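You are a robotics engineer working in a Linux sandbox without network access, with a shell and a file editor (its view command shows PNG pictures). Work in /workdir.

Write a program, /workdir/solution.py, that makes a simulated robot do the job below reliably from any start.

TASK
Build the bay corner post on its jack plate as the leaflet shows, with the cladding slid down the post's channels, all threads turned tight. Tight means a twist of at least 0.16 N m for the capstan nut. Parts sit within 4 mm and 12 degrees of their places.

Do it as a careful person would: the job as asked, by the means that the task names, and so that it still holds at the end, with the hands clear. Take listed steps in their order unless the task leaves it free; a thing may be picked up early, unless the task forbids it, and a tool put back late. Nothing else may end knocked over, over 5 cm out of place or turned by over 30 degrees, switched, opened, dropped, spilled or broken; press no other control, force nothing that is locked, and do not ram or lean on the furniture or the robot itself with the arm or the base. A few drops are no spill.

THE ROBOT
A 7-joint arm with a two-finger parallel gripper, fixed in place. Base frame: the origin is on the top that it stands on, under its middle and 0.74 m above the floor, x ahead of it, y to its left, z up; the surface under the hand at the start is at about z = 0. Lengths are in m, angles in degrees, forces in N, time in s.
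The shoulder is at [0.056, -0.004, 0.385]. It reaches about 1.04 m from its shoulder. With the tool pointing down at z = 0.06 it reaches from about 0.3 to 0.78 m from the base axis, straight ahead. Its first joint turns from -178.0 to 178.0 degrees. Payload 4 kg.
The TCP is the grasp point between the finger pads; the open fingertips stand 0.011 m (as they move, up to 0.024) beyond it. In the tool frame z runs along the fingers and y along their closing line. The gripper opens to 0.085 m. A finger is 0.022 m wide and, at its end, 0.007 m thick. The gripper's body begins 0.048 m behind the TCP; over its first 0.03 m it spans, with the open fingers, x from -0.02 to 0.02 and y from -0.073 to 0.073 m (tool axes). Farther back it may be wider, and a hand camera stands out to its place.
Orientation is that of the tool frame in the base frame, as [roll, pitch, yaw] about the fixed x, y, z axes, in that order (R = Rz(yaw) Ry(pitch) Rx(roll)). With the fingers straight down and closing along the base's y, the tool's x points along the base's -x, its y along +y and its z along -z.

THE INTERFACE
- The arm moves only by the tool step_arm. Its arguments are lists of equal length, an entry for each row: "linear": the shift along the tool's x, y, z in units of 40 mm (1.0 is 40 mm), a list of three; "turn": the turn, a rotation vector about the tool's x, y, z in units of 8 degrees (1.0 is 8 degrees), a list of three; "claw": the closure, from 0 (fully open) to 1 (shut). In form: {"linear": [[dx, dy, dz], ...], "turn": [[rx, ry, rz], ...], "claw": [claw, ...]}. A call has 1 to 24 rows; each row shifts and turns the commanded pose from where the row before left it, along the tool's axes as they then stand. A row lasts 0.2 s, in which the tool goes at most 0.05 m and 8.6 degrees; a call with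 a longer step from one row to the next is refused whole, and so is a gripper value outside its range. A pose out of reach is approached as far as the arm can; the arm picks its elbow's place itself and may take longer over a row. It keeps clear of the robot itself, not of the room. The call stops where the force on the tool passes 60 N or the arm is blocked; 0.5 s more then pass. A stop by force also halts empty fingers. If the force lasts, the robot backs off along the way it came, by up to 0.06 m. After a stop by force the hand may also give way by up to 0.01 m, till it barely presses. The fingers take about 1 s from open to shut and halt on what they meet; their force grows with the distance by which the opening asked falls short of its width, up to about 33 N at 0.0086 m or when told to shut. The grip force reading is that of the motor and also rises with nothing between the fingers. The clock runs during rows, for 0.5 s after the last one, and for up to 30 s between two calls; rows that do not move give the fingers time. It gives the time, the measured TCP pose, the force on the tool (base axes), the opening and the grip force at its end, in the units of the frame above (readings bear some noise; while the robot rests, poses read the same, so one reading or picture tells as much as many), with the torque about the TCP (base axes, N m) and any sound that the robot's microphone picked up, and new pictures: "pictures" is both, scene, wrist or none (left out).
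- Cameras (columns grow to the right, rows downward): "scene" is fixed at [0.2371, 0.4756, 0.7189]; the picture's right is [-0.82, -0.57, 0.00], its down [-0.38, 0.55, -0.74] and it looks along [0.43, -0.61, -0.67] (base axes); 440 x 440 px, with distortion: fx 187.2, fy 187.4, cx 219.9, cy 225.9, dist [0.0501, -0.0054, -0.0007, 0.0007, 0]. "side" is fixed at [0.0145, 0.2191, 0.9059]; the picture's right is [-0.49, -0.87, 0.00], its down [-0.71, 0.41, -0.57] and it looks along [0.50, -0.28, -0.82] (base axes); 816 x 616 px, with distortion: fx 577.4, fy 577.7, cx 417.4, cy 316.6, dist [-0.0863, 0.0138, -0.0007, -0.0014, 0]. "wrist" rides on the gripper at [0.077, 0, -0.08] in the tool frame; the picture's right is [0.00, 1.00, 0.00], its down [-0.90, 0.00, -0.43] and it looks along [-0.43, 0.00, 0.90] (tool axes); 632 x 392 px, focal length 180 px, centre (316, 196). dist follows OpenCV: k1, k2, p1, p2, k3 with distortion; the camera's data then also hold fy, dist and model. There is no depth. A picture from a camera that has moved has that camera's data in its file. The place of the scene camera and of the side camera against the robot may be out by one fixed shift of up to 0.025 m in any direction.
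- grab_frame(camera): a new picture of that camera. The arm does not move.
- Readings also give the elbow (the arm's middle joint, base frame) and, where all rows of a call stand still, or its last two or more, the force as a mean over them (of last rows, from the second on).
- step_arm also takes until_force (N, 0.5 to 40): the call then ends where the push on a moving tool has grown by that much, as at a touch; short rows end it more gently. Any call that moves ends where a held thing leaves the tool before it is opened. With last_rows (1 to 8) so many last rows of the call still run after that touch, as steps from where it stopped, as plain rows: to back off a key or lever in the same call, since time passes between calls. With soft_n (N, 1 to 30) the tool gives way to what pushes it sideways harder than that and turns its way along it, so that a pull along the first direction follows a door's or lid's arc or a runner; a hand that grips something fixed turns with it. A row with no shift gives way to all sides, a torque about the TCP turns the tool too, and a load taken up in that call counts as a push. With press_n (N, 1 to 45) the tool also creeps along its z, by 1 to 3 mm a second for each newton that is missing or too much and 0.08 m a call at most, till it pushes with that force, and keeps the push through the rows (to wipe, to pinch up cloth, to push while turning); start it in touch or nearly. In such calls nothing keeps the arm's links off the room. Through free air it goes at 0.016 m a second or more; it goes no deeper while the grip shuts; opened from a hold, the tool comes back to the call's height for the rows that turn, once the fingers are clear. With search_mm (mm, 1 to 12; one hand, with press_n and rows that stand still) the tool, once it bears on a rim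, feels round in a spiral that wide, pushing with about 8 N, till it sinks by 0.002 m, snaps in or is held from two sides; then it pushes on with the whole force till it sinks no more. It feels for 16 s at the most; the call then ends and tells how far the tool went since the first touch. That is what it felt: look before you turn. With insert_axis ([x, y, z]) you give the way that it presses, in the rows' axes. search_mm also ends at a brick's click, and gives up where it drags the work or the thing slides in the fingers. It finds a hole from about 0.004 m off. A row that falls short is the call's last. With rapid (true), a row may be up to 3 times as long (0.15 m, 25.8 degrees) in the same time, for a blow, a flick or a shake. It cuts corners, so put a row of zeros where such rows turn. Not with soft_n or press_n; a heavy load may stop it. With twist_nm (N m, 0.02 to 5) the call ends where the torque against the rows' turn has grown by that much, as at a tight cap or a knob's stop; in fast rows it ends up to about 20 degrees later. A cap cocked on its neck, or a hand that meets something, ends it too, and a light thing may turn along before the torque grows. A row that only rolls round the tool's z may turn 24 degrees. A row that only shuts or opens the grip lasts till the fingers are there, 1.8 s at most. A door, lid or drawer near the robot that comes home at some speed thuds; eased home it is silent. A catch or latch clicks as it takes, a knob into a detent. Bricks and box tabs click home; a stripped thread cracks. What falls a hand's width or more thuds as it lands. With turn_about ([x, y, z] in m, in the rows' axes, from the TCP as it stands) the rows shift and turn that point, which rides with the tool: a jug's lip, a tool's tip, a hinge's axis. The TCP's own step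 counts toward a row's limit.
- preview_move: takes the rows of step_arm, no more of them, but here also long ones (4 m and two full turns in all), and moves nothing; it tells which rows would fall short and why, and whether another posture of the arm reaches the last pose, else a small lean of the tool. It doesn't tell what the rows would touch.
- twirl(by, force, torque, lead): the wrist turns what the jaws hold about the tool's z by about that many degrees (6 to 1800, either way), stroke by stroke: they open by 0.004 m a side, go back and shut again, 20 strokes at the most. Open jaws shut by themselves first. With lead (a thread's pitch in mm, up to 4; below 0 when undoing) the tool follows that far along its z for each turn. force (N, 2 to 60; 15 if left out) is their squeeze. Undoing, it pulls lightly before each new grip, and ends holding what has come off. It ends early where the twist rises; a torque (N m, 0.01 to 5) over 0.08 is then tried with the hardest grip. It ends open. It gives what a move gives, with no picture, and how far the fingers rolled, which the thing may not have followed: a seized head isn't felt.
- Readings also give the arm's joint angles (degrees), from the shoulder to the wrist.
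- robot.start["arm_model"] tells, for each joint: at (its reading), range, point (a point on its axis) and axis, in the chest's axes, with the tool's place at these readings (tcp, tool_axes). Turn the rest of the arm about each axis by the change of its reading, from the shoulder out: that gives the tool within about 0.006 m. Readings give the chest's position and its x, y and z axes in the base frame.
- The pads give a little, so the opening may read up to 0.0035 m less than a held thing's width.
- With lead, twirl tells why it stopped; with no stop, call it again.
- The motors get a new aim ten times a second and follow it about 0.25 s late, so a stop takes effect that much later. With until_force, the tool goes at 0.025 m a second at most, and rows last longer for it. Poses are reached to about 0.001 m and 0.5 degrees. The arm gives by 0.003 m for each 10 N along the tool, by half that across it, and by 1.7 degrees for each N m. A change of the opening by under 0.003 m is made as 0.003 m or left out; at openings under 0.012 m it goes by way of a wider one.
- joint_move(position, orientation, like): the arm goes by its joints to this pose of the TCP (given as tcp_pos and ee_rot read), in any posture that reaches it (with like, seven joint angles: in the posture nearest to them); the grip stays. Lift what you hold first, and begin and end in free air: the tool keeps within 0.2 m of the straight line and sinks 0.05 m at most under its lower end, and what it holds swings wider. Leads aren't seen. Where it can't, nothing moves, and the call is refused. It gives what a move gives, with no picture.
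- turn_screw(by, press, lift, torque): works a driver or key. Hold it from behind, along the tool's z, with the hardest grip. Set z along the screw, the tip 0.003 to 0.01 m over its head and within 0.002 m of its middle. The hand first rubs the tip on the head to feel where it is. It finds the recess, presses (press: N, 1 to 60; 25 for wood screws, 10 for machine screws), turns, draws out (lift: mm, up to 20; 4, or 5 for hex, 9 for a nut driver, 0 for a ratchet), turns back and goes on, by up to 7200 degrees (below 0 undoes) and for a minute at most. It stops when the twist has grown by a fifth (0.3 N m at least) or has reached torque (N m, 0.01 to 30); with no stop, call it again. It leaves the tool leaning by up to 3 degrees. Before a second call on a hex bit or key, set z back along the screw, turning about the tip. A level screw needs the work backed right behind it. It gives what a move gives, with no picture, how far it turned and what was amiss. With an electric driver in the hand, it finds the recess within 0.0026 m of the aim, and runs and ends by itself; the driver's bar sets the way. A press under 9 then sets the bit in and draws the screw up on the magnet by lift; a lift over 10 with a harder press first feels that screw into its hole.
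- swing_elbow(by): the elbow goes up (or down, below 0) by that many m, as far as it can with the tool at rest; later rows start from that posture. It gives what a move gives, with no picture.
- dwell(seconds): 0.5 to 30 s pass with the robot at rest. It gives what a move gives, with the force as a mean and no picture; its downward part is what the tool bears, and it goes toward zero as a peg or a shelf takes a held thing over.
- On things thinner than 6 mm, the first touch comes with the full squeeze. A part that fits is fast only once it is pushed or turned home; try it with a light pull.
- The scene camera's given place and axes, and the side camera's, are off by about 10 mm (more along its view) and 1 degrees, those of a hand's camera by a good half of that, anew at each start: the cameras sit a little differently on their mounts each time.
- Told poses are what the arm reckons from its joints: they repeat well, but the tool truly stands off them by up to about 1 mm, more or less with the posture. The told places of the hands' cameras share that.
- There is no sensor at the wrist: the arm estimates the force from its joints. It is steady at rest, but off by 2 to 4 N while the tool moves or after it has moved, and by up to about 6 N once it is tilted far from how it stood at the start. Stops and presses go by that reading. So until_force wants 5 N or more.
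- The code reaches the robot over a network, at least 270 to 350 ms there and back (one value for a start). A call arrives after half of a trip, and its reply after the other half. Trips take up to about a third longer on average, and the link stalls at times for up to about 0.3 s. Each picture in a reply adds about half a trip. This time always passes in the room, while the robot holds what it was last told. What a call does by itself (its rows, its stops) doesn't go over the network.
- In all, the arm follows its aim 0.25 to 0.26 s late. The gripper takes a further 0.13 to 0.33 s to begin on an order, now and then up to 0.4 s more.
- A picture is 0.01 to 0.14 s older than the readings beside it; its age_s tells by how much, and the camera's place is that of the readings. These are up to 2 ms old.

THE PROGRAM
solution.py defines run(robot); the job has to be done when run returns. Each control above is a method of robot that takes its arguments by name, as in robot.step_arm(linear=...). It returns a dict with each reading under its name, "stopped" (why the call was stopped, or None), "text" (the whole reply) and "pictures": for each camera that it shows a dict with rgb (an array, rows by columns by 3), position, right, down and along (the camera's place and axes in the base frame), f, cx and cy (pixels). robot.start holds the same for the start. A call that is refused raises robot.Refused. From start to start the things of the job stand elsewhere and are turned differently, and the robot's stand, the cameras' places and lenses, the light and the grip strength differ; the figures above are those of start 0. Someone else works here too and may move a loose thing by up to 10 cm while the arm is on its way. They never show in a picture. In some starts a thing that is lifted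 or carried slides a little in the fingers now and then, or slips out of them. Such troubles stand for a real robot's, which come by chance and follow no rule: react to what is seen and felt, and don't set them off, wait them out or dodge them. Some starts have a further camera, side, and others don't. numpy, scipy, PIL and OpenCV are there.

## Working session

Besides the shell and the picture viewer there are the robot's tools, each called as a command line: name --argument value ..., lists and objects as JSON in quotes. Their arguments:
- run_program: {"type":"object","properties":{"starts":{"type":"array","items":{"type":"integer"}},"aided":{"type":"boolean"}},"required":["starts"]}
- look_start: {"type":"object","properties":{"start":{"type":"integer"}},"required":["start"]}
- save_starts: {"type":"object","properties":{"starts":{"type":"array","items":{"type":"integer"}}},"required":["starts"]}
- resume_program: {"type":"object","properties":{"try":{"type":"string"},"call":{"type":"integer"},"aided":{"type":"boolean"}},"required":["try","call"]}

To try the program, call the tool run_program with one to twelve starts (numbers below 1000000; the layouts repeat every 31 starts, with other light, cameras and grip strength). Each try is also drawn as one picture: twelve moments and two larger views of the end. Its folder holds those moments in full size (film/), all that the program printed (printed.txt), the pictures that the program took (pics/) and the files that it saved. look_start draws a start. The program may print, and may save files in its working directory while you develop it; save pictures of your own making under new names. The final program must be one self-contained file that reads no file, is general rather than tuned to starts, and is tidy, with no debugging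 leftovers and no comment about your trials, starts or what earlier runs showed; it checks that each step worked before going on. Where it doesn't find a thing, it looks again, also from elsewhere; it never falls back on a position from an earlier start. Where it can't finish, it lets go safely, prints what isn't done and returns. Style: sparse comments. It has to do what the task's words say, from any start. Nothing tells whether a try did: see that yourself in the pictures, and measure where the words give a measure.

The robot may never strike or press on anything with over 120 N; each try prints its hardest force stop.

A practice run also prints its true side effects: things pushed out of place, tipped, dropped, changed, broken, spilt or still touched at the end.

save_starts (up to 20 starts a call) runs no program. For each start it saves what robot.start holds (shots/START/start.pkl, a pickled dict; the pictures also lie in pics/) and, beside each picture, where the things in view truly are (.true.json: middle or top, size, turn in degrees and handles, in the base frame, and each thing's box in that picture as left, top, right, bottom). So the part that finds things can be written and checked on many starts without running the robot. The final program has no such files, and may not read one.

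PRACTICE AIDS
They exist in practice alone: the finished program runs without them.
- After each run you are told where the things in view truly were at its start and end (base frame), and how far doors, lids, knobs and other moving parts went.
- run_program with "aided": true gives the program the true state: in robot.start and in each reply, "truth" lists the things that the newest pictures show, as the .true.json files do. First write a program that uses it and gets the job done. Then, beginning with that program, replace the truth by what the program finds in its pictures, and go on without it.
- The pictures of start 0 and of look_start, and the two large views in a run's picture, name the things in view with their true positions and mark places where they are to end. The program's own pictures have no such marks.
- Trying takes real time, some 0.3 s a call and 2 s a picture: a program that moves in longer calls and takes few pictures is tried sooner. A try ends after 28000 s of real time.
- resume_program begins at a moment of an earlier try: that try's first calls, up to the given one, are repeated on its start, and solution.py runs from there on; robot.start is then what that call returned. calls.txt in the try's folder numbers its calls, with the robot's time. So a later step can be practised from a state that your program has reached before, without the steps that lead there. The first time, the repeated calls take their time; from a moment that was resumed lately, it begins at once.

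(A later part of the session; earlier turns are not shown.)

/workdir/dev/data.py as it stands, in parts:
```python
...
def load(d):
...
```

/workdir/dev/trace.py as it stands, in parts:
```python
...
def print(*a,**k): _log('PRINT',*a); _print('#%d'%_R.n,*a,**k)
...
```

```bash
cd /workdir; ls; ls dev; ls -d tries/* 2>/dev/null | tail -20; cat dev/lib.py dev/replay.py dev/pics.py dev/gs.py dev/t26.py
```

```text
dev
pics
runs
shots
solution.py
src
start0
D3.pkl
M3.pkl
a.txt
b.txt
base.py
build.sh
data.py
dbg.py
dev
e1.py
e2.py
geo.py
gfit.py
gs.py
kin.py
lay.pkl
lib.py
m_scene0.jpg
m_scene1.jpg
m_scene2.jpg
m_scene3.jpg
m_side0.jpg
m_side1.jpg
m_side2.jpg
m_side3.jpg
m_wrist0.jpg
m_wrist1.jpg
m_wrist2.jpg
m_wrist3.jpg
ov.py
ov.txt
ov2.py
pics.py
replay.py
runs
t1.py
t10.py
t11.py
t12.py
t13.py
t14.py
t15.py
t16.py
t17.py
t18.py
t19.py
t2.py
t20.py
t21.py
t22.py
t23.py
t24.py
t25.py
t26.py
t27.py
t3.py
t4.py
t5.py
t6.py
t7.py
t8.py
t9.py
trace.py
v.jpg
v.png
vis.py
x1.py
x2.py
x3.py
import glob,sys
for f in sorted(glob.glob('/workdir/src/[a-z]_*.py'))+['/workdir/dev/dbg.py']:
    exec(compile(open(f).read(),f,'exec'))
def overlay(eye,things,v,k=4,r=85,gamma=.7,c=None):
    uvs=[]
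    for t in things:
        s=Sight(v,eye.camera(v),t.shape,t.pose,[o for o in things if o is not t]); uvs.append(v.pixels(apply(inv(eye.camera(v))@t.pose,s.points)))
    if c is None: c=(uvs[0].max(0)+uvs[0].min(0))/2 if len(uvs[0]) else np.array([316,196])
    c=np.clip(np.array(c).astype(int),r,[632-r,392-r])
    im=(255*(v.rgb[c[1]-r:c[1]+r,c[0]-r:c[0]+r,::-1]/255)**gamma).astype(np.uint8)
    im=cv2.resize(im,None,fx=k,fy=k,interpolation=cv2.INTER_CUBIC).copy()
    for uv,col in zip(uvs,[(0,255,0),(255,0,255),(255,255,0),(0,128,255)]*5):
        for p in (uv-c+r+.5)*k-.5: cv2.circle(im,tuple(np.round(p).astype(int).tolist()),1,col,-1)
    return im
def tile(ims,n,f='/workdir/dev/v.jpg'):
    ims=list(ims)
    while len(ims)%n: ims.append(ims[0]*0)
    cv2.imwrite(f,np.vstack([np.hstack(ims[i:i+n]) for i in range(0,len(ims),n)]))
import pickle,sys,io,contextlib,os
class Halt(BaseException): pass
class Replay:
    class Refused(Exception): pass
    def __init__(s,log,stop): s.log=log; s.start=log[0][2]; s.i=0; s.stop=stop
    def __getattr__(s,k):
        def f(**kw):
            s.i+=1
            if s.i>s.stop or s.i>=len(s.log): raise Halt
            name,_,o=s.log[s.i]
            if name!=k: print('DIVERGED at',s.i,name,k,file=sys.stderr); raise Halt
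            if isinstance(o,str): raise s.Refused(o)
            return o
        return f
def replay(run,stop=10**9,src=None,quiet=True):
    "runs the try's own program against its log; gives the namespace, the job and the log"
    d='/workdir/runs/'+run
    log=pickle.load(open(d+'/log.pkl','rb'))
    ns={}; exec(compile(open(src or d+'/solution.py').read(),'sol','exec'),ns)
    ns['Spy'].save=lambda s:None; os.makedirs('/tmp/rp',exist_ok=True); os.chdir('/tmp/rp')
    jobs=[]; init=ns['Job'].__init__
    def hook(s,*a): jobs.append(s); init(s,*a)
    ns['Job'].__init__=hook
    with contextlib.redirect_stdout(io.StringIO() if quiet else sys.stdout):
        try: ns['run'](Replay(log,stop))
        except Halt: pass
        except Exception as e:
            import traceback; traceback.print_exc()
    return ns,jobs[0],log
import pickle,sys,cv2,numpy as np
L=pickle.load(open('/workdir/runs/'+sys.argv[1]+'/log.pkl','rb')); ims=[]
x0,x1,y0,y1=map(int,sys.argv[3].split(',')) if len(sys.argv)>3 else (186,446,110,370)
k=float(sys.argv[4]) if len(sys.argv)>4 else 1.6
for i in map(int,sys.argv[2].split(',')):
    while L[i][0]!='grab_frame': i+=1
    im=(255*(L[i][2]['pictures']['wrist']['rgb'][y0:y1,x0:x1,::-1]/255)**.75).astype(np.uint8)
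    im=cv2.resize(im,None,fx=k,fy=k,interpolation=cv2.INTER_CUBIC).copy(); cv2.putText(im,str(i),(4,18),0,.6,(0,255,255),2); ims.append(im)
n=min(len(ims),max(1,int(1700//ims[0].shape[1])))
while len(ims)%n: ims.append(ims[0]*0)
cv2.imwrite('v.jpg',np.vstack([np.hstack(ims[i:i+n]) for i in range(0,len(ims),n)]))
import sys,re,glob,numpy as np
for d in sorted(glob.glob('/workdir/runs/%s_start*'%sys.argv[1])):
    prev=''; out=[]; nl=0
    for l in open(d+'/dbg.txt'):
        if ' grip ' in l and ' lower ' not in prev:
            a=[np.array(x.split(),float) for x in re.findall(r'\[([^]]*)\]',l)]
            if np.abs(a[1]).max()>1.6 or np.abs(a[2]).max()>2: out.append(re.sub(' +',' ',l.strip()).replace('grip ',''))
        if ' lower ' in l and ' lower 6' not in l and ' lower 8' not in l: nl+=1
        prev=l
    print(d[-8:],'extra pushes',nl); [print('   ',o) for o in out[:4]]
from lib import *
L=pickle.load(open('/workdir/runs/'+sys.argv[1]+'/log.pkl','rb'))
for i in range(int(sys.argv[2]),int(sys.argv[3])):
    k,kw,o=L[i]
    if isinstance(o,str): print(i,k,o); continue
    if k=='grab_frame': print(i,'grab',View(o['pictures']['wrist'],.05).tool[:3,3]*1000, o['pictures']['wrist'].get('age_s')); continue
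    R=Rotation.from_euler('xyz',o['ee_rot'],degrees=True).as_matrix()
    c=R@np.sum(kw['linear'],0)*40 if 'linear' in kw else ''
    print(i,k[:4],len(kw.get('claw',[])) or '',c,'t %.1f'%o['time'],np.array(o['tcp_pos'])*1000,o['ee_rot'],'F',o['wrist_force'],'g',o['finger_gap'],(o['stopped'] or '')[:40])
```

```bash
cd /workdir; ls runs | tail -20; cat runs/015_start5/dbg.txt | cut -c1-170 | sed -n 1,140p
```

```text
013_start21
013_start22
013_start28
013_start29
014_start0
014_start16
014_start24
014_start25
015_start0
015_start1
015_start10
015_start11
015_start2
015_start3
015_start4
015_start5
015_start6
015_start7
015_start8
015_start9
#8 find_leaflet 3 views [ 52.47 211.86   1.09] tilt [0.27 0.16] yaw 0.51
#18 calibrate True [2.   1.25 0.33] tilt [ 0.61 -0.25] yaw 0.38
#18 find_leaflet 8 views [ 62.49 216.75   1.44] tilt [-0.07  0.09] yaw 0.20
#29 candidates foot [0.7  0.33 0.29 0.  ] [ -30.93 -126.2     0.93] tilt [-0.03 -0.  ] yaw 35.43
#29 candidates head [0.61 0.29 0.28 0.25] [ 319.6  -140.48    0.22] tilt [-0.01 -0.01] yaw 83.22
#29 candidates nut [0.63 0.24 0.02 0.01] [283.1  159.23  -1.41] tilt [0. 0.] yaw 0.01
#29 candidates washer [0.57 0.17 0.14 0.13] [120.51  11.22  -0.54] tilt [0.01 0.  ] yaw 0.01
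#29 candidates cover [0.59 0.22 0.17 0.17] [ -6.66 121.45  -0.31] tilt [ 0.02 -0.02] yaw 125.88
#29 candidates post [0.59 0.14 0.08 0.04] [-245.79  152.82    0.  ] tilt [ 0.04 -0.06] yaw 28.70
#29 candidates adaptor [0.62 0.6  0.11 0.09] [167.38  19.53  -0.37] tilt [-0.03  0.02] yaw -48.60
#29 candidates adaptor [0.6  0.13 0.11 0.09] [146.46 178.94   0.26] tilt [-0.01  0.  ] yaw -43.00
#29 plan_seating nut none
#29 plan_shifting nut lean 10 w 44 play 16 goal [ 111.01 -219.57    0.  ] tilt [0. 0.] yaw -34.96
#37 pick nut t 123 z 25.9 F [-1.7, 0.2, 1.0] gap 42.8 stop None
#41    grip nut [0.64 0.65 0.65 0.64] d [ 0.13 -0.11 -0.48] [ 0.42 -0.18  0.07]
#43    grip nut [0.6  0.59 0.6  0.56] d [ 0.36 -0.02 -0.57] [0.24 0.07 0.04]
#45 lower   6 t 139 z 25.9 F [-0.7, -1.3, 0.9] gap 42.8 stop stopped in row 6: the force on the tool changed by as much as was asked; the commanded pose now lies on the r
#47 stand nut
#47 plan_seating nut lean 0 w 44 play 16 goal 0
#55 pick nut t 154 z 25.8 F [-0.2, -1.5, -0.1] gap 42.8 stop None
#59    grip nut [0.67 0.65 0.66 0.62] d [-0.67  0.52  1.02] [ 0.2  -0.55 -0.01]
#59 fit    plate q0.73 d [-0.32  0.16 -0.2 ] [ 0.02 -0.    0.  ]
#66    grip nut [0.66 0.65 0.66 0.62] d [-0.15 -0.02  0.11] [-0.35  0.01 -0.  ]
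#66 fit    plate q0.73 d [-0.25  0.23 -0.05] [ 0.02  0.   -0.04]
#68 lower   8 t 172 z 51.9 F [-0.2, -1.6, 1.3] gap 42.4 stop stopped in row 8: the force on the tool changed by as much as was asked; the commanded pose now lies on the r
#69    grip nut [0.58 0.58 0.57 0.51] d [ 0.45 -0.08 -0.82] [ 0.92 -0.46  0.01]
#69 insert nut True [-0.59 -0.14 26.  ] tilt [ 0.96 -0.44] yaw -0.03
#73 screw [-0.59 -0.14 16.  ] tilt [ 0.96 -0.44] yaw -0.03 t 363 z 41.8 F [-0.9, 0.8, 0.4] gap 64.0 stop the twist at the wrist rose to the torque asked for
#76 fit    nut q0.64 d [ 0.7   1.49 -2.61] [-0.07  0.28  0.09]
#76 is_seated nut True [-0.47  0.66 13.39] tilt [ 1.11 -0.19] yaw 0.05
#76 plan_seating washer lean 0 w 36 play 16 goal 90
#83 confirm   washer True m0.37
#84 pick washer t 382 z 24.6 F [-1.2, -1.3, -0.7] gap 34.8 stop None
#88    grip washer [0.59 0.39 0.35 0.51] d [-0.77 -0.32  0.79] [ 1.01 -0.57  0.  ]
#88 fit    plate q0.75 d [-0.14  0.18 -0.07] [ 0.01  0.   -0.11]
#90    grip washer [0.61 0.54 0.54 0.41] d [-0.32  0.03  0.59] [ 0.38 -0.64 -0.01]
#90 fit    plate q0.75 d [-0.25  0.13 -0.19] [0.01 0.   0.02]
#92 lower   8 t 396 z 56.6 F [0.3, -1.0, 2.5] gap 34.8 stop None
#93    grip washer [0.39 0.55 0.54 0.54] d [ 5.46  0.18 -6.17] [-0.3   5.93  0.01]
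#94 lower   12 t 399 z 56.1 F [0.3, -1.3, -0.5] gap 34.4 stop stopped in row 2: the force on the tool changed by as much as was asked; the commanded pose now lies on the 
#95    grip washer [0.56 0.55 0.58 0.56] d [ 0.03  0.07 -1.08] [-0.14  0.33  0.02]
#96 lower   16 t 401 z 56.2 F [0.7, -0.9, -0.7] gap 33.6 stop stopped in row 2: the force on the tool changed by as much as was asked; the commanded pose now lies on the 
#97    grip washer [0.49 0.49 0.49 0.47] d [ 0.53  0.13 -0.61] [ 0.16  0.69 -0.  ]
#98 lower   20 t 403 z 55.9 F [-3.9, -0.9, 15.5] gap 33.6 stop None
#99    grip washer [0.52 0.52 0.52 0.53] d [ 0.17 -0.09 -0.59] [ 0.32 -0.23 -0.04]
#101    grip washer [0.33 0.45 0.42 0.38] d [-11.02  -0.62  13.63] [  0.45 -13.65   0.04]
#101 fit    plate q0.71 d [0.05 0.06 0.04] [0.02 0.   0.06]
#108    grip washer [0.48 0.48 0.43 0.5 ] d [ 0.72  0.47 -0.94] [-0.75  0.99 -0.08]
#108 fit    plate q0.75 d [ 0.34  0.4  -0.04] [ 0.01  0.01 -0.07]
#110 lower   8 t 416 z 79.4 F [-4.1, 0.5, 1.5] gap 33.6 stop stopped in row 5: the force on the tool changed by as much as was asked; the commanded pose now lies on the r
#111    grip washer [0.4  0.44 0.45 0.42] d [ 4.09  0.01 -5.66] [0.63 4.71 0.02]
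#112 lower   12 t 419 z 62.4 F [-2.9, 1.1, -1.9] gap 33.3 stop stopped in row 6: the force on the tool changed by as much as was asked; the commanded pose now lies on the
#113    grip washer [0.46 0.54 0.57 0.54] d [ 6.12  0.22 -4.71] [  0.7  -22.22   0.18]
#114 lower   16 t 421 z 61.9 F [-4.5, 0.0, -1.5] gap 33.3 stop stopped in row 3: the force on the tool changed by as much as was asked; the commanded pose now lies on the
#115    grip washer [0.56 0.52 0.54 0.58] d [ 0.04  0.13 -0.74] [ 0.36 -0.67  0.15]
#116 lower   20 t 423 z 60.1 F [-3.6, 2.0, -1.4] gap 33.3 stop stopped in row 3: the force on the tool changed by as much as was asked; the commanded pose now lies on the
#117    grip washer [0.59 0.46 0.49 0.47] d [-0.47 -0.23 -0.47] [ 0.11 -0.76 -0.  ]
#119    grip washer [0.3  0.46 0.37 0.46] d [-10.64  -0.23  10.35] [ -0.04 -22.79   0.04]
#119 fit    plate q0.65 d [-0.13  0.2   0.17] [-0.    0.01  0.13]
#126    grip washer [0.55 0.59 0.6  0.62] d [-0.29 -0.51  0.68] [ 0.35 19.65  0.23]
#126 fit    plate q0.66 d [-0.25 -0.67 -0.27] [ 0.    0.   -0.02]
#128 lower   8 t 440 z 60.8 F [-1.9, -0.2, 4.8] gap 33.3 stop None
#129    grip washer [0.61 0.52 0.57 0.46] d [ 1.1   0.19 -1.6 ] [ 0.1  -0.16  0.05]
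#129 insert washer True [-0.51 -0.8  32.66] tilt [ 0.61 -0.05] yaw 89.67
#133 fit    washer q0.61 d [ 0.08  0.58 -0.84] [ 0.07 -0.02  0.  ]
#133 is_seated washer True [-0.15 -1.1  31.16] tilt [ 0.04 -0.07] yaw 89.98
#133 plan_seating foot lean 0 w 33 play 16 goal 0
#144 pick foot t 466 z 32.6 F [-0.7, -1.2, -0.9] gap 32.9 stop None
#148    grip foot [0.65 0.66 0.65 0.65] d [-0.4  -0.1   1.08] [ 0.1   0.64 -0.22]
#148 fit    plate q0.58 d [-0.22  0.14 -0.05] [-0.    0.   -0.13]
#152    grip foot [0.68 0.69 0.69 0.69] d [ 0.08 -0.02 -0.01] [ 0.04  0.25 -0.02]
#152 fit    plate q0.59 d [-0.45  0.29  0.28] [-0.   -0.    0.26]
#154 lower   8 t 482 z 72.8 F [-1.9, -0.2, 0.7] gap 32.9 stop stopped in row 6: the force on the tool changed by as much as was asked; the commanded pose now lies on the 
#155    grip foot [0.68 0.69 0.68 0.64] d [-0.27  0.01  0.22] [-0.08  0.71  0.19]
#155 insert foot True [-0.53  0.22 39.69] tilt [-0.86 -0.07] yaw -0.17
#159 fit    foot q0.60 d [-0.13  0.47 -0.38] [0.69 0.48 0.15]
#159 is_seated foot True [-1.17  0.5  39.31] tilt [-0.04 -0.22] yaw -0.02
#159 plan_seating post lean 0 w 54 play 16 goal 270
#169 pick post t 505 z 99.3 F [-0.9, -0.4, -1.5] gap 54.0 stop None
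#173    grip post [0.59 0.59 0.59 0.59] d [ 0.57  0.09 -0.51] [-0.16  0.15  0.13]
#173 fit    foot q0.68 d [ 0.94 -0.93 -0.32] [ 0.    0.   -0.31]
#175    grip post [0.58 0.59 0.59 0.58] d [ 0.03  0.   -0.02] [-0.    0.06  0.06]
#175 fit    foot q0.68 d [ 1.02 -1.1  -0.34] [0.   0.   0.09]
#178 lower   8 t 522 z 145.4 F [0.5, -0.4, -3.4] gap 54.0 stop stopped in row 7: the force on the tool changed by as much as was asked; the commanded pose now lies on the
#179    grip post [0.65 0.65 0.65 0.64] d [-0.09 -0.01  0.05] [-0.02  0.   -0.05]
#179 insert post True [-0.68  1.17 46.6 ] tilt [ 0.2  -0.08] yaw -90.44
#182 fit    post q0.66 d [-0.15 -0.04 -0.39] [-0.23 -0.17 -0.03]
#182 is_seated post True [-0.49  1.   46.21] tilt [-0.08 -0.05] yaw -90.46
#182 plan_seating cover lean 0 w 64 play 16 goal 180
#193 pick cover t 543 z 100.8 F [0.1, -1.3, 0.3] gap 64.4 stop None
#196    grip cover [0.56 0.56 0.56 0.56] d [ 0.01 -0.12  0.01] [ 0.22 -0.19 -0.01]
#196 fit    post q0.75 d [ 0.21  0.26 -0.04] [-0.   -0.    0.07]
#198    grip cover [0.57 0.57 0.57 0.56] d [-0.07  0.04  0.06] [-0.03 -0.04  0.03]
#198 fit    post q0.72 d [-0.05  0.09 -0.14] [-0.01 -0.02 -0.04]
#200 lower   8 t 560 z 146.6 F [-0.1, -0.3, -0.6] gap 64.4 stop stopped in row 24: the force on the tool changed by as much as was asked; the commanded pose now lies on t
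#201    grip cover [0.61 0.61 0.61 0.62] d [ 0.24 -0.17 -0.21] [ 0.13  0.01 -0.06]
#201 insert cover True [-1.07  1.04 45.69] tilt [ 0.34 -0.2 ] yaw 179.60
#204 fit    cover q0.62 d [-0.3  -0.05 -0.49] [-0.19 -0.31 -0.01]
#204 is_seated cover True [-0.91  0.88 45.24] tilt [-0.01 -0.29] yaw 179.60
#204 plan_seating adaptor lean 0 w 54 play 16 goal 90
#214 pick adaptor t 585 z 103.5 F [-0.3, 0.0, -0.8] gap 54.0 stop None
#217    grip adaptor [0.74 0.73 0.73 0.73] d [-0.02  0.01 -0.3 ] [0.02 0.02 0.13]
#217 fit    post q0.79 d [-0.07 -0.15 -0.02] [0.   0.   0.12]
#219    grip adaptor [0.74 0.73 0.73 0.74] d [ 0.01  0.   -0.06] [-0.01 -0.03  0.03]
#219 fit    post q0.77 d [-0.15 -0.11 -0.07] [-0.    0.   -0.01]
#221 lower   8 t 610 z 149.4 F [-1.3, -1.5, -0.9] gap 54.0 stop stopped in row 24: the force on the tool changed by as much as was asked; the commanded pose now lies on t
#222    grip adaptor [0.73 0.78 0.77 0.77] d [-3.25 -0.47  1.81] [ 0.37 -1.61  0.09]
#222 insert adaptor True [ 0.73  6.33 43.06] tilt [-0.37 -1.58] yaw 89.56
#225 fit    adaptor q0.82 d [-0.64 -1.26  2.03] [-0.16  0.11  0.41]
#225 fit    adaptor q0.82 d [-0.23 -0.14  0.12] [-0.11  0.18  0.03]
#225 is_seated adaptor True [ 0.61  3.63 45.41] tilt [-0.35 -1.19] yaw 89.99
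#225 plan_seating adaptor lean 0 w 54 play 16 goal 0
#235 pick adaptor t 638 z 104.0 F [-0.1, -1.4, -0.7] gap 54.0 stop None
#238    grip adaptor [0.7 0.7 0.7 0.7] d [-0.53 -0.32  0.03] [-0.05  0.12  0.01]
#238 fit    post q0.77 d [ 0.22 -0.1  -0.05] [ 0.    0.   -0.03]
#241    grip adaptor [0.7  0.7  0.69 0.7 ] d [-0.12  0.06  0.11] [-0.07 -0.03 -0.09]
#241 fit    post q0.77 d [ 0.4  -0.14 -0.09] [ 0.    0.   -0.04]
#247 lower   8 t 661 z 150.0 F [-0.8, -1.1, 0.6] gap 54.0 stop stopped in row 24: the force on the tool changed by as much as was asked; the commanded pose now lies on th
#248    grip adaptor [0.8  0.8  0.73 0.79] d [ 0.86  0.21 -0.16] [-0.21  0.8  -0.08]
#248 insert adaptor True [-0.3   1.57 45.66] tilt [ 0.73 -0.44] yaw -0.15
#251 fit    adaptor q0.84 d [-0.04  0.04  0.57] [-0.29 -0.04 -0.11]
#251 is_seated adaptor True [-0.13  1.46 46.1 ] tilt [ 0.5  -0.26] yaw -0.26
#251 plan_seating head lean 0 w 33 play 16 goal 90
#264 pick head t 689 z 48.8 F [0.5, -0.4, -0.4] gap 35.2 stop None
#268    grip head [0.53 0.56 0.52 0.52] d [-0.08 -0.1  -0.27] [ 0.33  0.71 -0.24]
#268 fit    post q0.00 d [0. 0. 0.] [0. 0. 0.]
#270    grip head [0.56 0.6  0.6  0.5 ] d [ 0.23  0.04 -0.24] [ 0.15  0.07 -0.08]
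#270 fit    post q0.00 d [0. 0. 0.] [0. 0. 0.]
#272 lower   8 t 702 z 186.9 F [-0.6, -2.0, -1.6] gap 35.2 stop stopped in row 6: the force on the tool changed by as much as was asked; the commanded pose now lies on th
#273    grip head [0.57 0.61 0.61 0.58] d [-0.28 -0.05  0.39] [-0.19  0.08 -0.01]
#273 insert head True [ -0.01   1.97 138.85] tilt [-0.07 -0.24] yaw 89.90
#276 fit    head q0.62 d [ 0.84 -0.43  0.7 ] [-0.15 -0.13  0.15]
#276 is_seated head True [ -0.77   1.21 137.7 ] tilt [-0.2   0.01] yaw 89.76
PRINT The post is built.
```

```bash
cd /workdir; cat runs/015_start0/dbg.txt | grep -v " fit  " | cut -c1-150 | awk 'NR>60 && NR<150' | head -70; python3 - <<'E'
import pickle
L=pickle.load(open('/workdir/runs/013_start21/log.pkl','rb'))
for k,kw,o in L[::-1]:
    if isinstance(o,dict) and o.get('truth'):
        print(o['truth'][:3]); break
E
```

```text
#198 is_seated post True [-0.23  0.72 46.18] tilt [-0.08  0.05] yaw -0.20
#198 plan_seating cover lean 10 w 64 play 16 goal 180
#208 pick cover t 619 z 101.3 F [-1.7, -2.3, 1.3] gap 64.4 stop None
#211    grip cover [0.69 0.69 0.7  0.69] d [-0.25  0.06  0.38] [ 0.12 -0.18  0.1 ]
#213    grip cover [0.7  0.7  0.71 0.71] d [-0.03  0.02  0.03] [-0.03  0.02  0.03]
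#215 lower   8 t 635 z 147.1 F [-1.2, -2.2, 0.5] gap 64.4 stop stopped in row 24: the force on the tool changed by as much as was asked; the commanded
#216    grip cover [0.7  0.7  0.69 0.7 ] d [ 0.13  0.05 -0.07] [-0.09  0.42 -0.32]
#216 insert cover True [-1.31  0.06 45.62] tilt [-0.28  0.  ] yaw -179.85
#219 is_seated cover True [-1.02  0.43 45.62] tilt [-0.14 -0.12] yaw -179.96
#219 plan_seating adaptor lean 0 w 54 play 16 goal 90
#230 pick adaptor t 658 z 104.4 F [0.3, -3.9, 1.3] gap 54.0 stop None
#233    grip adaptor [0.81 0.8  0.8  0.62] d [-0.17  0.34  0.33] [0.06 0.07 0.03]
#235    grip adaptor [0.82 0.82 0.81 0.65] d [-0.02 -0.01  0.01] [ 0. -0.  0.]
#237 lower   8 t 672 z 150.3 F [-1.9, -2.6, 1.6] gap 54.0 stop stopped in row 24: the force on the tool changed by as much as was asked; the commanded
#238    grip adaptor [0.82 0.83 0.81 0.83] d [0.29 0.16 0.05] [-0.17  0.44 -0.28]
#238 insert adaptor True [-0.05  0.73 45.89] tilt [0.15 0.68] yaw 90.43
#241 is_seated adaptor True [ 0.24  0.27 46.15] tilt [-0.02  0.52] yaw 90.50
#241 plan_seating adaptor lean 20 w 54 play 16 goal 0
#251 pick adaptor t 704 z 103.0 F [-1.3, 0.0, -1.0] gap 54.0 stop None
#254    grip adaptor [0.83 0.83 0.83 0.83] d [-0.01 -0.12  0.32] [-0.02  0.02  0.04]
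#256    grip adaptor [0.86 0.86 0.86 0.86] d [-0.   -0.01  0.04] [0.   0.07 0.02]
#259 lower   8 t 721 z 149.2 F [-1.8, -2.3, 8.8] gap 54.0 stop None
#260    grip adaptor [0.82 0.7  0.84 0.89] d [ -1.8    0.12 -18.76] [ 0.01 14.27  0.13]
#261 lower   12 t 723 z 148.7 F [1.0, -0.5, -1.4] gap 54.0 stop stopped in row 3: the force on the tool changed by as much as was asked; the commanded
#262    grip adaptor [0.92 0.92 0.92 0.92] d [0.48 0.13 0.38] [ 0.33 -0.01 -0.14]
#263 lower   16 t 726 z 148.5 F [-0.3, -2.0, 2.7] gap 54.0 stop stopped in row 4: the force on the tool changed by as much as was asked; the commanded
#264    grip adaptor [0.91 0.92 0.93 0.94] d [ 0.13  0.59 -0.02] [-0.16  0.    0.22]
#265 lower   20 t 728 z 147.9 F [-3.6, -0.6, 2.7] gap 54.0 stop stopped in row 4: the force on the tool changed by as much as was asked; the commanded
#266    grip adaptor [0.93 0.93 0.93 0.93] d [-0.79 -0.17 -0.45] [ 0.31 -0.45 -0.23]
#268    grip adaptor [0.27 0.77 0.77 0.43] d [ 2.52 -0.72 17.67] [ -0.52 -12.12  -0.31]
#270    grip adaptor [0.83 0.83 0.83 0.83] d [ 0.02 -0.01  0.  ] [0.01 0.09 0.07]
#272 lower   8 t 740 z 148.8 F [-2.7, -0.2, 0.4] gap 54.0 stop stopped in row 24: the force on the tool changed by as much as was asked; the commanded
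#273    grip adaptor [0.87 0.87 0.73 0.91] d [ -5.93   0.18 -10.91] [ 0.11 14.21 -0.01]
#274 lower   12 t 743 z 148.5 F [-1.2, 0.0, -0.8] gap 54.0 stop stopped in row 3: the force on the tool changed by as much as was asked; the commanded
#275    grip adaptor [0.95 0.94 0.94 0.94] d [-0.25  0.24  0.04] [-0.09 -0.18  0.1 ]
#276 lower   16 t 745 z 148.3 F [0.1, -0.9, -1.6] gap 54.0 stop stopped in row 3: the force on the tool changed by as much as was asked; the commanded
#277    grip adaptor [0.92 0.91 0.92 0.9 ] d [0.32 0.54 0.16] [ 0.34  0.03 -0.09]
#278 lower   20 t 747 z 147.7 F [-0.9, -2.6, 1.6] gap 54.0 stop stopped in row 4: the force on the tool changed by as much as was asked; the commanded
#279    grip adaptor [0.97 0.97 0.98 0.98] d [ 0.11  0.29 -0.4 ] [-0.36  0.    0.28]
#281    grip adaptor [0.28 0.88 0.48 0.46] d [ 6.26 -1.24 10.22] [ -0.05 -12.36  -0.39]
#288    grip adaptor [0.84 0.84 0.84 0.84] d [-0.03 -0.01  0.01] [0.01 0.06 0.08]
#291 lower   8 t 766 z 148.5 F [-0.9, 0.9, 1.1] gap 54.0 stop stopped in row 24: the force on the tool changed by as much as was asked; the commanded 
#292    grip adaptor [0.82 0.95 0.95 0.78] d [-6.98  0.7  -3.68] [ 0.31 14.97 -0.09]
#293 lower   12 t 768 z 148.3 F [-1.0, 0.3, 0.8] gap 54.0 stop stopped in row 3: the force on the tool changed by as much as was asked; the commanded 
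#294    grip adaptor [0.93 0.92 0.93 0.92] d [0.07 0.13 0.12] [-0.09 -0.28  0.2 ]
#295 lower   16 t 770 z 148.2 F [-1.3, -0.9, 0.1] gap 54.0 stop stopped in row 4: the force on the tool changed by as much as was asked; the commanded
#296    grip adaptor [0.97 0.97 0.97 0.96] d [ 0.09  0.74 -0.  ] [-0.18  0.14  0.23]
#297 lower   20 t 773 z 148.1 F [0.1, -3.6, -1.3] gap 54.0 stop stopped in row 4: the force on the tool changed by as much as was asked; the commanded
#298    grip adaptor [0.95 0.94 0.95 0.93] d [ 0.13 -0.25  0.18] [ 0.34  0.38 -0.22]
#300    grip adaptor [0.27 0.38 0.63 0.46] d [-0.79 -1.37 13.13] [-0.17  3.85  0.4 ]
#306    grip adaptor [0.58 0.58 0.58 0.59] d [-0.34  0.18  0.4 ] [-0.34  0.49 -0.41]
#309 lower   8 t 788 z 227.8 F [0.4, 2.2, -2.6] gap 54.0 stop stopped in row 9: the force on the tool changed by as much as was asked; the commanded p
#310    grip adaptor [0.7  0.71 0.73 0.73] d [ 8.18  0.17 -7.61] [0.03 0.02 0.04]
#311 lower   12 t 793 z 165.9 F [1.9, -2.7, -2.5] gap 54.0 stop stopped in row 15: the force on the tool changed by as much as was asked; the commande
#312    grip adaptor [0.9  0.96 0.89 0.89] d [ 3.95 -0.31 10.08] [ 0.15  4.45 -0.12]
#313 lower   16 t 795 z 159.4 F [3.7, -6.5, 10.6] gap 54.0 stop None
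#314    grip adaptor [0.   0.98 0.98 0.98] d [-17.72   0.36   4.16] [-0.27 -4.12  0.25]
#315 lower   20 t 798 z 158.1 F [2.9, -3.9, -1.2] gap 54.0 stop stopped in row 3: the force on the tool changed by as much as was asked; the commanded
#316    grip adaptor [0.99 0.97 0.98 0.98] d [-0.14 -0.51 -0.33] [ 0.04 -0.    0.14]
#318    grip adaptor [0.41 0.6  0.61 0.5 ] d [10.7   0.59 -9.07] [-0.2   0.36 -0.87]
#323    grip adaptor [0.6  0.9  0.66 0.55] d [ 2.87 -0.43 -7.72] [  0.39 -19.4    0.6 ]
#330 lower   8 t 820 z 148.4 F [-1.3, -1.2, 0.9] gap 54.0 stop stopped in row 24: the force on the tool changed by as much as was asked; the commanded
#331    grip adaptor [0.88 0.95 0.95 0.96] d [-7.54  0.73 -4.82] [ 0.06 13.2   0.05]
#332 lower   12 t 822 z 148.3 F [-1.2, -1.1, -0.8] gap 54.0 stop stopped in row 3: the force on the tool changed by as much as was asked; the commande
#333    grip adaptor [0.96 0.95 0.96 0.96] d [ 0.19 -0.09 -0.04] [ 0.25  0.21 -0.15]
#334 lower   16 t 824 z 147.9 F [-1.2, -1.4, -0.6] gap 54.0 stop stopped in row 4: the force on the tool changed by as much as was asked; the commande
#335    grip adaptor [0.93 0.97 0.92 0.92] d [-4.44  0.06  7.45] [-0.14  1.31  0.15]
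#336 lower   20 t 827 z 148.0 F [0.0, 0.1, 2.7] gap 54.0 stop stopped in row 4: the force on the tool changed by as much as was asked; the commanded p
#337    grip adaptor [0.95 0.94 0.92 0.94] d [-0.17  1.12 -0.26] [-0.21  0.02  0.23]
#338 insert adaptor False [ -1.37   2.77 169.05] tilt [14.94 -0.23] yaw -0.08
[{'name': 'thrust washer', 'centre': [0.497, -0.053, 0.004], 'size': [0.036, 0.036, 0.008], 'yaw': -13.0, 'tilt': 0, 'foot_top_z': [0.0, 0.008]}, {'name': 'post foot', 'centre': [0.706, 0.369, 0.015], 'size': [0.08, 0.08, 0.03], 'yaw': -75.0, 'tilt': 0, 'foot_top_z': [0.0, 0.03]}, {'name': 'corner post', 'centre': [0.708, 0.215, 0.055], 'size': [0.054, 0.054, 0.11], 'yaw': 49.0, 'tilt': 0, 'foot_top_z': [0.0, 0.11]}]
```

```bash
cd /workdir; for d in runs/014_start* runs/015_start*; do echo "== $d"; grep -E "PRINT|refind" $d/dbg.txt | cut -c1-130 | grep -v "is built" | head -16; done
```

```text
== runs/014_start0
PRINT the nut slipped out of the fingers; looking for it
#61 refind nut [  19.9  -191.25   -0.8 ] tilt [ 0. -0.] yaw 45.02
PRINT the washer slipped out of the fingers; looking for it
#122 refind washer [103.5   39.7   -0.92] tilt [0. 0.] yaw 45.00
PRINT the foot has moved; looking for it
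#176 refind foot [-177.06   13.81    1.17] tilt [0.04 0.02] yaw 104.10
PRINT the adaptor slipped out of the fingers; looking for it
#307 refind adaptor [ 347.04 -274.76  -20.1 ] tilt [-1.3  57.28] yaw -33.85
PRINT Stopped: there is no free way for the arm. Not fitted: adaptor, head
PRINT Could not withdraw: there is no free way for the arm
== runs/014_start16
PRINT the foot slipped out of the fingers; looking for it
#122 refind foot [-163.24 -168.39    0.21] tilt [0.   0.02] yaw -177.21
== runs/014_start24
PRINT the washer slipped out of the fingers; looking for it
#89 refind washer [135.52  71.03  -0.24] tilt [0. 0.] yaw 90.04
PRINT the cover slipped out of the fingers; looking for it
#202 refind cover [-244.36  113.95   -0.62] tilt [-0.06  0.01] yaw -8.76
== runs/014_start25
PRINT the nut has moved; looking for it
#52 refind nut [117.21 205.32  -0.85] tilt [0. 0.] yaw 134.98
== runs/015_start0
PRINT the washer slipped out of the fingers; looking for it
#97 refind washer [ 59.89 100.74  -0.93] tilt [-0. -0.] yaw 44.98
PRINT the foot has moved; looking for it
#148 refind foot [-177.22   13.74    0.96] tilt [ 0.04 -0.  ] yaw 104.07
PRINT the adaptor slipped out of the fingers; looking for it
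#362 refind adaptor [ 166.39 -222.2   -20.81] tilt [-57.29   0.4 ] yaw -5.90
PRINT the adaptor has moved; looking for it
#406 refind adaptor [ 213.58 -259.01  -20.42] tilt [-52.65  22.61] yaw -15.69
PRINT the adaptor has moved; looking for it
#450 refind adaptor [ 226.59 -253.92  -20.59] tilt [-50.43  27.2 ] yaw -21.03
PRINT the adaptor has moved; looking for it
#494 refind adaptor [ 217.85 -255.65  -20.25] tilt [-49.42  28.98] yaw -35.85
PRINT the adaptor has moved; looking for it
#538 refind adaptor [ 217.64 -262.06  -20.73] tilt [-46.36  33.66] yaw -18.50
PRINT the adaptor has moved; looking for it
#584 refind adaptor [ 221.06 -250.22  -20.23] tilt [-49.83  28.28] yaw -26.93
== runs/015_start1
PRINT REFUSED joint_move {'position': [0.5593329591673475, 0.4619059868382776, 0.2867546040806282], 'orientation': [-179.175981465
== runs/015_start10
PRINT the head slipped out of the fingers; looking for it
#246 refind head [388.77  61.24  -0.14] tilt [0.02 0.02] yaw 115.08
PRINT the head slipped out of the fingers; looking for it
#274 refind head [387.71  61.2    0.11] tilt [0.01 0.01] yaw 115.28
PRINT the head slipped out of the fingers; looking for it
#308 refind head [258.17  88.3   -0.58] tilt [-0.01  0.01] yaw 104.81
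== runs/015_start11
PRINT the foot slipped out of the fingers; looking for it
#119 refind foot [-143.36   -2.15    0.46] tilt [0.01 0.01] yaw 170.79
== runs/015_start2
PRINT REFUSED joint_move {'position': [0.42318640520137585, -0.29796844812370615, 0.17164535093625521], 'orientation': [-179.99669
PRINT the nut slipped out of the fingers; looking for it
#86 refind nut [ 113.8  -222.18   -0.73] tilt [ 0. -0.] yaw 44.97
PRINT the nut slipped out of the fingers; looking for it
#115 refind nut [ 112.86 -220.26   -0.64] tilt [ 0. -0.] yaw 44.97
PRINT the washer slipped out of the fingers; looking for it
#168 refind washer [114.84  22.68  -0.53] tilt [0. 0.] yaw 44.94
PRINT the foot slipped out of the fingers; looking for it
#239 refind foot [-191.17    1.37    1.18] tilt [0.03 0.03] yaw 86.78
PRINT the foot slipped out of the fingers; looking for it
#269 refind foot [-189.12    2.8     1.53] tilt [-0.01  0.02] yaw 87.02
PRINT the foot slipped out of the fingers; looking for it
#298 refind foot [-187.2     6.33    1.39] tilt [0.01 0.03] yaw 87.68
== runs/015_start3
PRINT the nut slipped out of the fingers; looking for it
#113 refind RAISED Trouble('not found: nut')
PRINT Stopped: not found: nut. Not fitted: nut, washer, foot, post, cover, adaptor, adaptor, head
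== runs/015_start4
== runs/015_start5
== runs/015_start6
PRINT the nut slipped out of the fingers; looking for it
#59 refind nut [121.63  69.8   -0.68] tilt [0. 0.] yaw 134.95
PRINT REFUSED joint_move {'position': [0.5336269767181052, 0.23736521858613152, 0.1784207756885854], 'orientation': [179.811665269
== runs/015_start7
== runs/015_start8
== runs/015_start9
```

```bash
cd /workdir; cat > dev/slips.py <<'E'
import pickle,sys,glob,numpy as np
for d in sorted(sum([glob.glob('/workdir/runs/%s_start*'%r) for r in sys.argv[1:]],[])):
    try: L=pickle.load(open(d+'/log.pkl','rb'))
    except Exception as e: continue
    t0=None; n=0; out=[]
    for i,(k,kw,o) in enumerate(L):
        if isinstance(o,str): continue
        if k=='step_arm' and kw['claw'][-1]==1 and t0 is None: t0=o['time']; p0=np.array(o['tcp_pos']); g0=o['finger_gap']; i0=i; n+=1
        elif t0 is not None and 'finger_gap' in o:
            if k=='step_arm' and kw['claw'][-1]<1: t0=None
            elif 'left the' in (o['stopped'] or '') or o['finger_gap']<g0-.005:
                out.append('#%d w%.0f %s call+%d dt %.1f d %s %s'%(i,g0*1000,k,i-i0,o['time']-t0,np.round((np.array(o['tcp_pos'])-p0)*1000),(o['stopped'] or '')[:25])); t0=None
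    print(d[-11:],n,'grips'); [print('    ',x) for x in out]
E
python3 dev/slips.py 014 015
```

```text
/014_start0 10 grips
     #42 w43 step_arm call+1 dt 1.9 d [-0.  0. 97.] stopped in row 6: the hel
     #104 w33 step_arm call+1 dt 2.4 d [ -1.  -1. 143.] stopped in row 8: the hel
     #289 w54 step_arm call+1 dt 2.2 d [ -0.   0. 120.] stopped in row 7: the hel
014_start16 9 grips
     #104 w33 step_arm call+1 dt 2.8 d [  0.  -0. 146.] stopped in row 8: the hel
014_start24 10 grips
     #71 w36 joint_move call+2 dt 4.9 d [-18.  94. 145.] the held thing left the t
     #184 w64 step_arm call+1 dt 2.5 d [ -0.  -0. 144.] stopped in row 8: the hel
014_start25 8 grips
/015_start0 14 grips
     #79 w33 joint_move call+2 dt 4.4 d [-51.  53. 145.] the held thing left the t
     #343 w54 step_arm call+92 dt 138.7 d [-301.  167.   12.] stopped in row 8: the hel
/015_start1 8 grips
015_start10 12 grips
     #227 w35 step_arm call+1 dt 1.6 d [-0. -1. 72.] stopped in row 4: the hel
     #256 w35 step_arm call+1 dt 2.5 d [  0.   1. 141.] stopped in row 8: the hel
     #290 w35 joint_move call+2 dt 5.1 d [-77. 114. 174.] the held thing left the t
015_start11 9 grips
     #101 w33 joint_move call+2 dt 4.5 d [-20. -40. 146.] the held thing left the t
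/015_start2 15 grips
     #67 w42 step_arm call+1 dt 1.6 d [-1. -0. 80.] stopped in row 5: the hel
     #96 w43 step_arm call+1 dt 2.2 d [  1.  -0. 129.] stopped in row 8: the hel
     #150 w36 step_arm call+1 dt 2.7 d [  0.  -0. 144.] stopped in row 8: the hel
     #220 w33 step_arm call+1 dt 1.8 d [-0.  0. 88.] stopped in row 5: the hel
     #251 w33 step_arm call+1 dt 2.8 d [  0.  -0. 144.] stopped in row 8: the hel
     #279 w33 step_arm call+1 dt 1.7 d [-1. -0. 80.] stopped in row 5: the hel
/015_start3 2 grips
     #57 w44 joint_move call+3 dt 8.0 d [-95. 483. 144.] the held thing left the t
/015_start4 8 grips
/015_start5 9 grips
/015_start6 10 grips
     #40 w43 step_arm call+1 dt 2.3 d [ -0.   0. 142.] stopped in row 8: the hel
/015_start7 8 grips
/015_start8 8 grips
/015_start9 8 grips
```

```bash
cd /workdir; cat runs/01[45]_start*/dbg.txt | grep " inspect " | awk '{print $3,$4}' | sort | awk '{a[$1]=a[$1]" "$2} END{for(k in a) print k,a[k]}'; echo; cat runs/01[45]_start*/dbg.txt | grep " confirm " | awk '{print $3,$4,$5}' | sort | awk '{a[$1" "$2]=a[$1" "$2]" "$3} END{for(k in a) print k,a[k]}'; echo; sed -n '/^#57/,$p' runs/015_start3/dbg.txt | cut -c1-150; cat dev/t22.py
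```

```text
washer  0.67 0.68 0.68 0.73 0.74
nut  0.48 0.49 0.70 0.72 0.73
foot  0.74 0.74 0.75 0.79 0.80 0.81 0.81
adaptor  0.81 0.82 0.82 0.83 0.83 0.88 0.88
head  0.78 0.80 0.80
cover  0.76

foot False  m0.24 m0.27
adaptor True  m0.30 m0.42 m0.47
washer True  m0.37
foot True  m0.34 m0.43
adaptor False  m0.05 m0.06 m0.06 m0.07 m0.10
post True  m0.42
nut False  m0.00

#57 insert RAISED Lost('the nut slipped out of the fingers')
PRINT the nut slipped out of the fingers; looking for it
#67 candidates nut [0.01 0.01 0.  ] [ 99.81 155.61  -1.53] tilt [0. 0.] yaw 90.21
#77 candidates nut [0.04 0.01 0.01 0.01] [310.71 140.97  -1.5 ] tilt [0. 0.] yaw 0.00
#88 candidates nut [0.04 0.02 0.01 0.01] [308.09 143.79  -1.48] tilt [-0. -0.] yaw -0.00
#101 candidates nut [0.08 0.04 0.  ] [-535.46 -423.66   -1.49] tilt [-0. -0.] yaw 0.00
#113 candidates nut [0.08 0.04 0.  ] [-535.46 -423.66   -1.49] tilt [-0. -0.] yaw 0.00
#113 refind RAISED Trouble('not found: nut')
PRINT Stopped: not found: nut. Not fitted: nut, washer, foot, post, cover, adaptor, adaptor, head
from lib import *
lay=pickle.load(open('lay.pkl','rb'))
class R:
    start=pickle.load(open('/workdir/shots/0/start.pkl','rb'))
t0=time.time()
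for k in PINCHES: g=grasps(k); print(k,len(g),sum(x.seats for x in g),end=' | ')
print(time.time()-t0)
for s in sorted(lay)[int(sys.argv[1])::2]:
    j=Job(R); th=[Thing(*x) for x in lay[s]]; j.overhead=.14
    P=[t for t in th if t.kind=='plate']
    if not P: continue
    j.plate=P[0]; j.bench=P[0].pose; j.fixed+=[P[0]]+([t for t in th if t.kind=='leaflet'] or [Thing('leaflet',j.bench@frame([0,.225,0]))])
    j.loose=[t for t in th if t.kind in ORDER]; out=[]; t0=time.time()
    for p in sorted(j.loose,key=lambda t:ORDER.index(t.kind)):
        b=j.in_the_way(p); plan=j.plan_seating(p); o=p.kind[:3]+('!blocked' if b else '')
        if not plan:
            pl=j.plan_shifting(p)
            if pl: o+=' SHIFT(l%d w%d)'%(pl[1].lean,pl[1].width*1000); p.pose=pl[3]; plan=j.plan_seating(p)
        o+=' %d'%plan[1].lean if plan else ' NONE'
        p.pose=j.seat(p,plan[3] if plan else j.turns(p)[0])
        if p.kind=='nut': p.pose[2,3]=.014
        j.loose.remove(p); j.built.append(p); out.append(o)
    print(s,', '.join(out),'%.0fs'%(time.time()-t0),flush=True)
```

```bash
cd /workdir; cat runs/01[45]_start*/dbg.txt | grep -B1 " is_seated " | grep " fit " | awk '{print $3,$4}' | sort | awk '{a[$1]=a[$1]" "$2} END{for(k in a) print k,a[k]}'; echo;  cat runs/01[45]_start*/dbg.txt | grep -A1 " grip " | awk '/ grip /{k=$3} / fit /{print k"-"$3,$4}' | sort | awk '{n[$1]++; if(n[$1]<=6) a[$1]=a[$1]" "$2; b[$1]=$2} END{for(k in a) print k,n[k],a[k],"..",b[k]}';  cat runs/01[45]_start*/dbg.txt | grep " grip " | sed 's/\[//' | awk '{print $3,$4}' | sort | awk '{n[$1]++; v[$1,n[$1]]=$2} END{for(k in n){s=""; for(i=0;i<=10;i++) s=s" "v[k,1+int(i*(n[k]-1)/10)]; print k,n[k],s}}'
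```

```text
washer  q0.49 q0.51 q0.52 q0.54 q0.56 q0.57 q0.59 q0.60 q0.60 q0.61 q0.61 q0.61 q0.61 q0.61 q0.62
nut  q0.64 q0.66 q0.68 q0.72 q0.72 q0.73 q0.73 q0.75 q0.75 q0.76 q0.77 q0.77 q0.78 q0.79 q0.79
foot  q0.57 q0.60 q0.60 q0.63 q0.66 q0.66 q0.69 q0.69 q0.70 q0.71 q0.72 q0.72 q0.75 q0.75 q0.75
adaptor  q0.82 q0.82 q0.84 q0.84 q0.84 q0.84 q0.85 q0.85 q0.85 q0.85 q0.85 q0.85 q0.85 q0.86 q0.86 q0.86 q0.87 q0.87 q0.87 q0.87 q0.88 q0.88 q0.89 q0.89 q0.89 q0.90 q0.90 q0.91
post  q0.66 q0.71 q0.71 q0.72 q0.72 q0.75 q0.77 q0.77 q0.77 q0.78 q0.80 q0.81 q0.82 q0.83 q0.83
head  q0.49 q0.60 q0.62 q0.62 q0.64 q0.65 q0.65 q0.67 q0.68 q0.69 q0.70 q0.72 q0.73
cover  q0.62 q0.69 q0.70 q0.70 q0.72 q0.73 q0.74 q0.75 q0.75 q0.75 q0.76 q0.79 q0.80 q0.80 q0.80

post-foot 22  q0.54 q0.55 q0.56 q0.57 q0.63 q0.65 .. q0.95
nut-plate 22  q0.71 q0.73 q0.73 q0.73 q0.79 q0.79 .. q0.90
washer-plate 34  q0.65 q0.66 q0.71 q0.72 q0.75 q0.75 .. q0.84
foot-plate 22  q0.58 q0.59 q0.69 q0.72 q0.72 q0.73 .. q0.91
cover-post 26  q0.52 q0.56 q0.57 q0.62 q0.69 q0.71 .. q0.79
head-post 20  q0.00 q0.00 q0.00 q0.00 q0.00 q0.00 .. q0.68
adaptor-post 56  q0.71 q0.72 q0.72 q0.73 q0.74 q0.74 .. q0.88
washer 68  0.25 0.4 0.48 0.52 0.55 0.58 0.61 0.63 0.66 0.7 0.74
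nut 39  0.23 0.58 0.64 0.66 0.68 0.69 0.7 0.71 0.73 0.75 0.79
foot 33  0.59 0.63 0.65 0.66 0.68 0.7 0.71 0.72 0.73 0.77 0.8
adaptor 116  0. 0.69 0.75 0.78 0.79 0.81 0.82 0.83 0.85 0.91 0.99
post 33  0.58 0.65 0.67 0.69 0.71 0.75 0.77 0.79 0.8 0.82 0.87
head 30  0.35 0.53 0.56 0.57 0.61 0.63 0.65 0.67 0.68 0.71 0.75
cover 45  0.26 0.58 0.61 0.66 0.69 0.7 0.71 0.72 0.73 0.76 0.83
```

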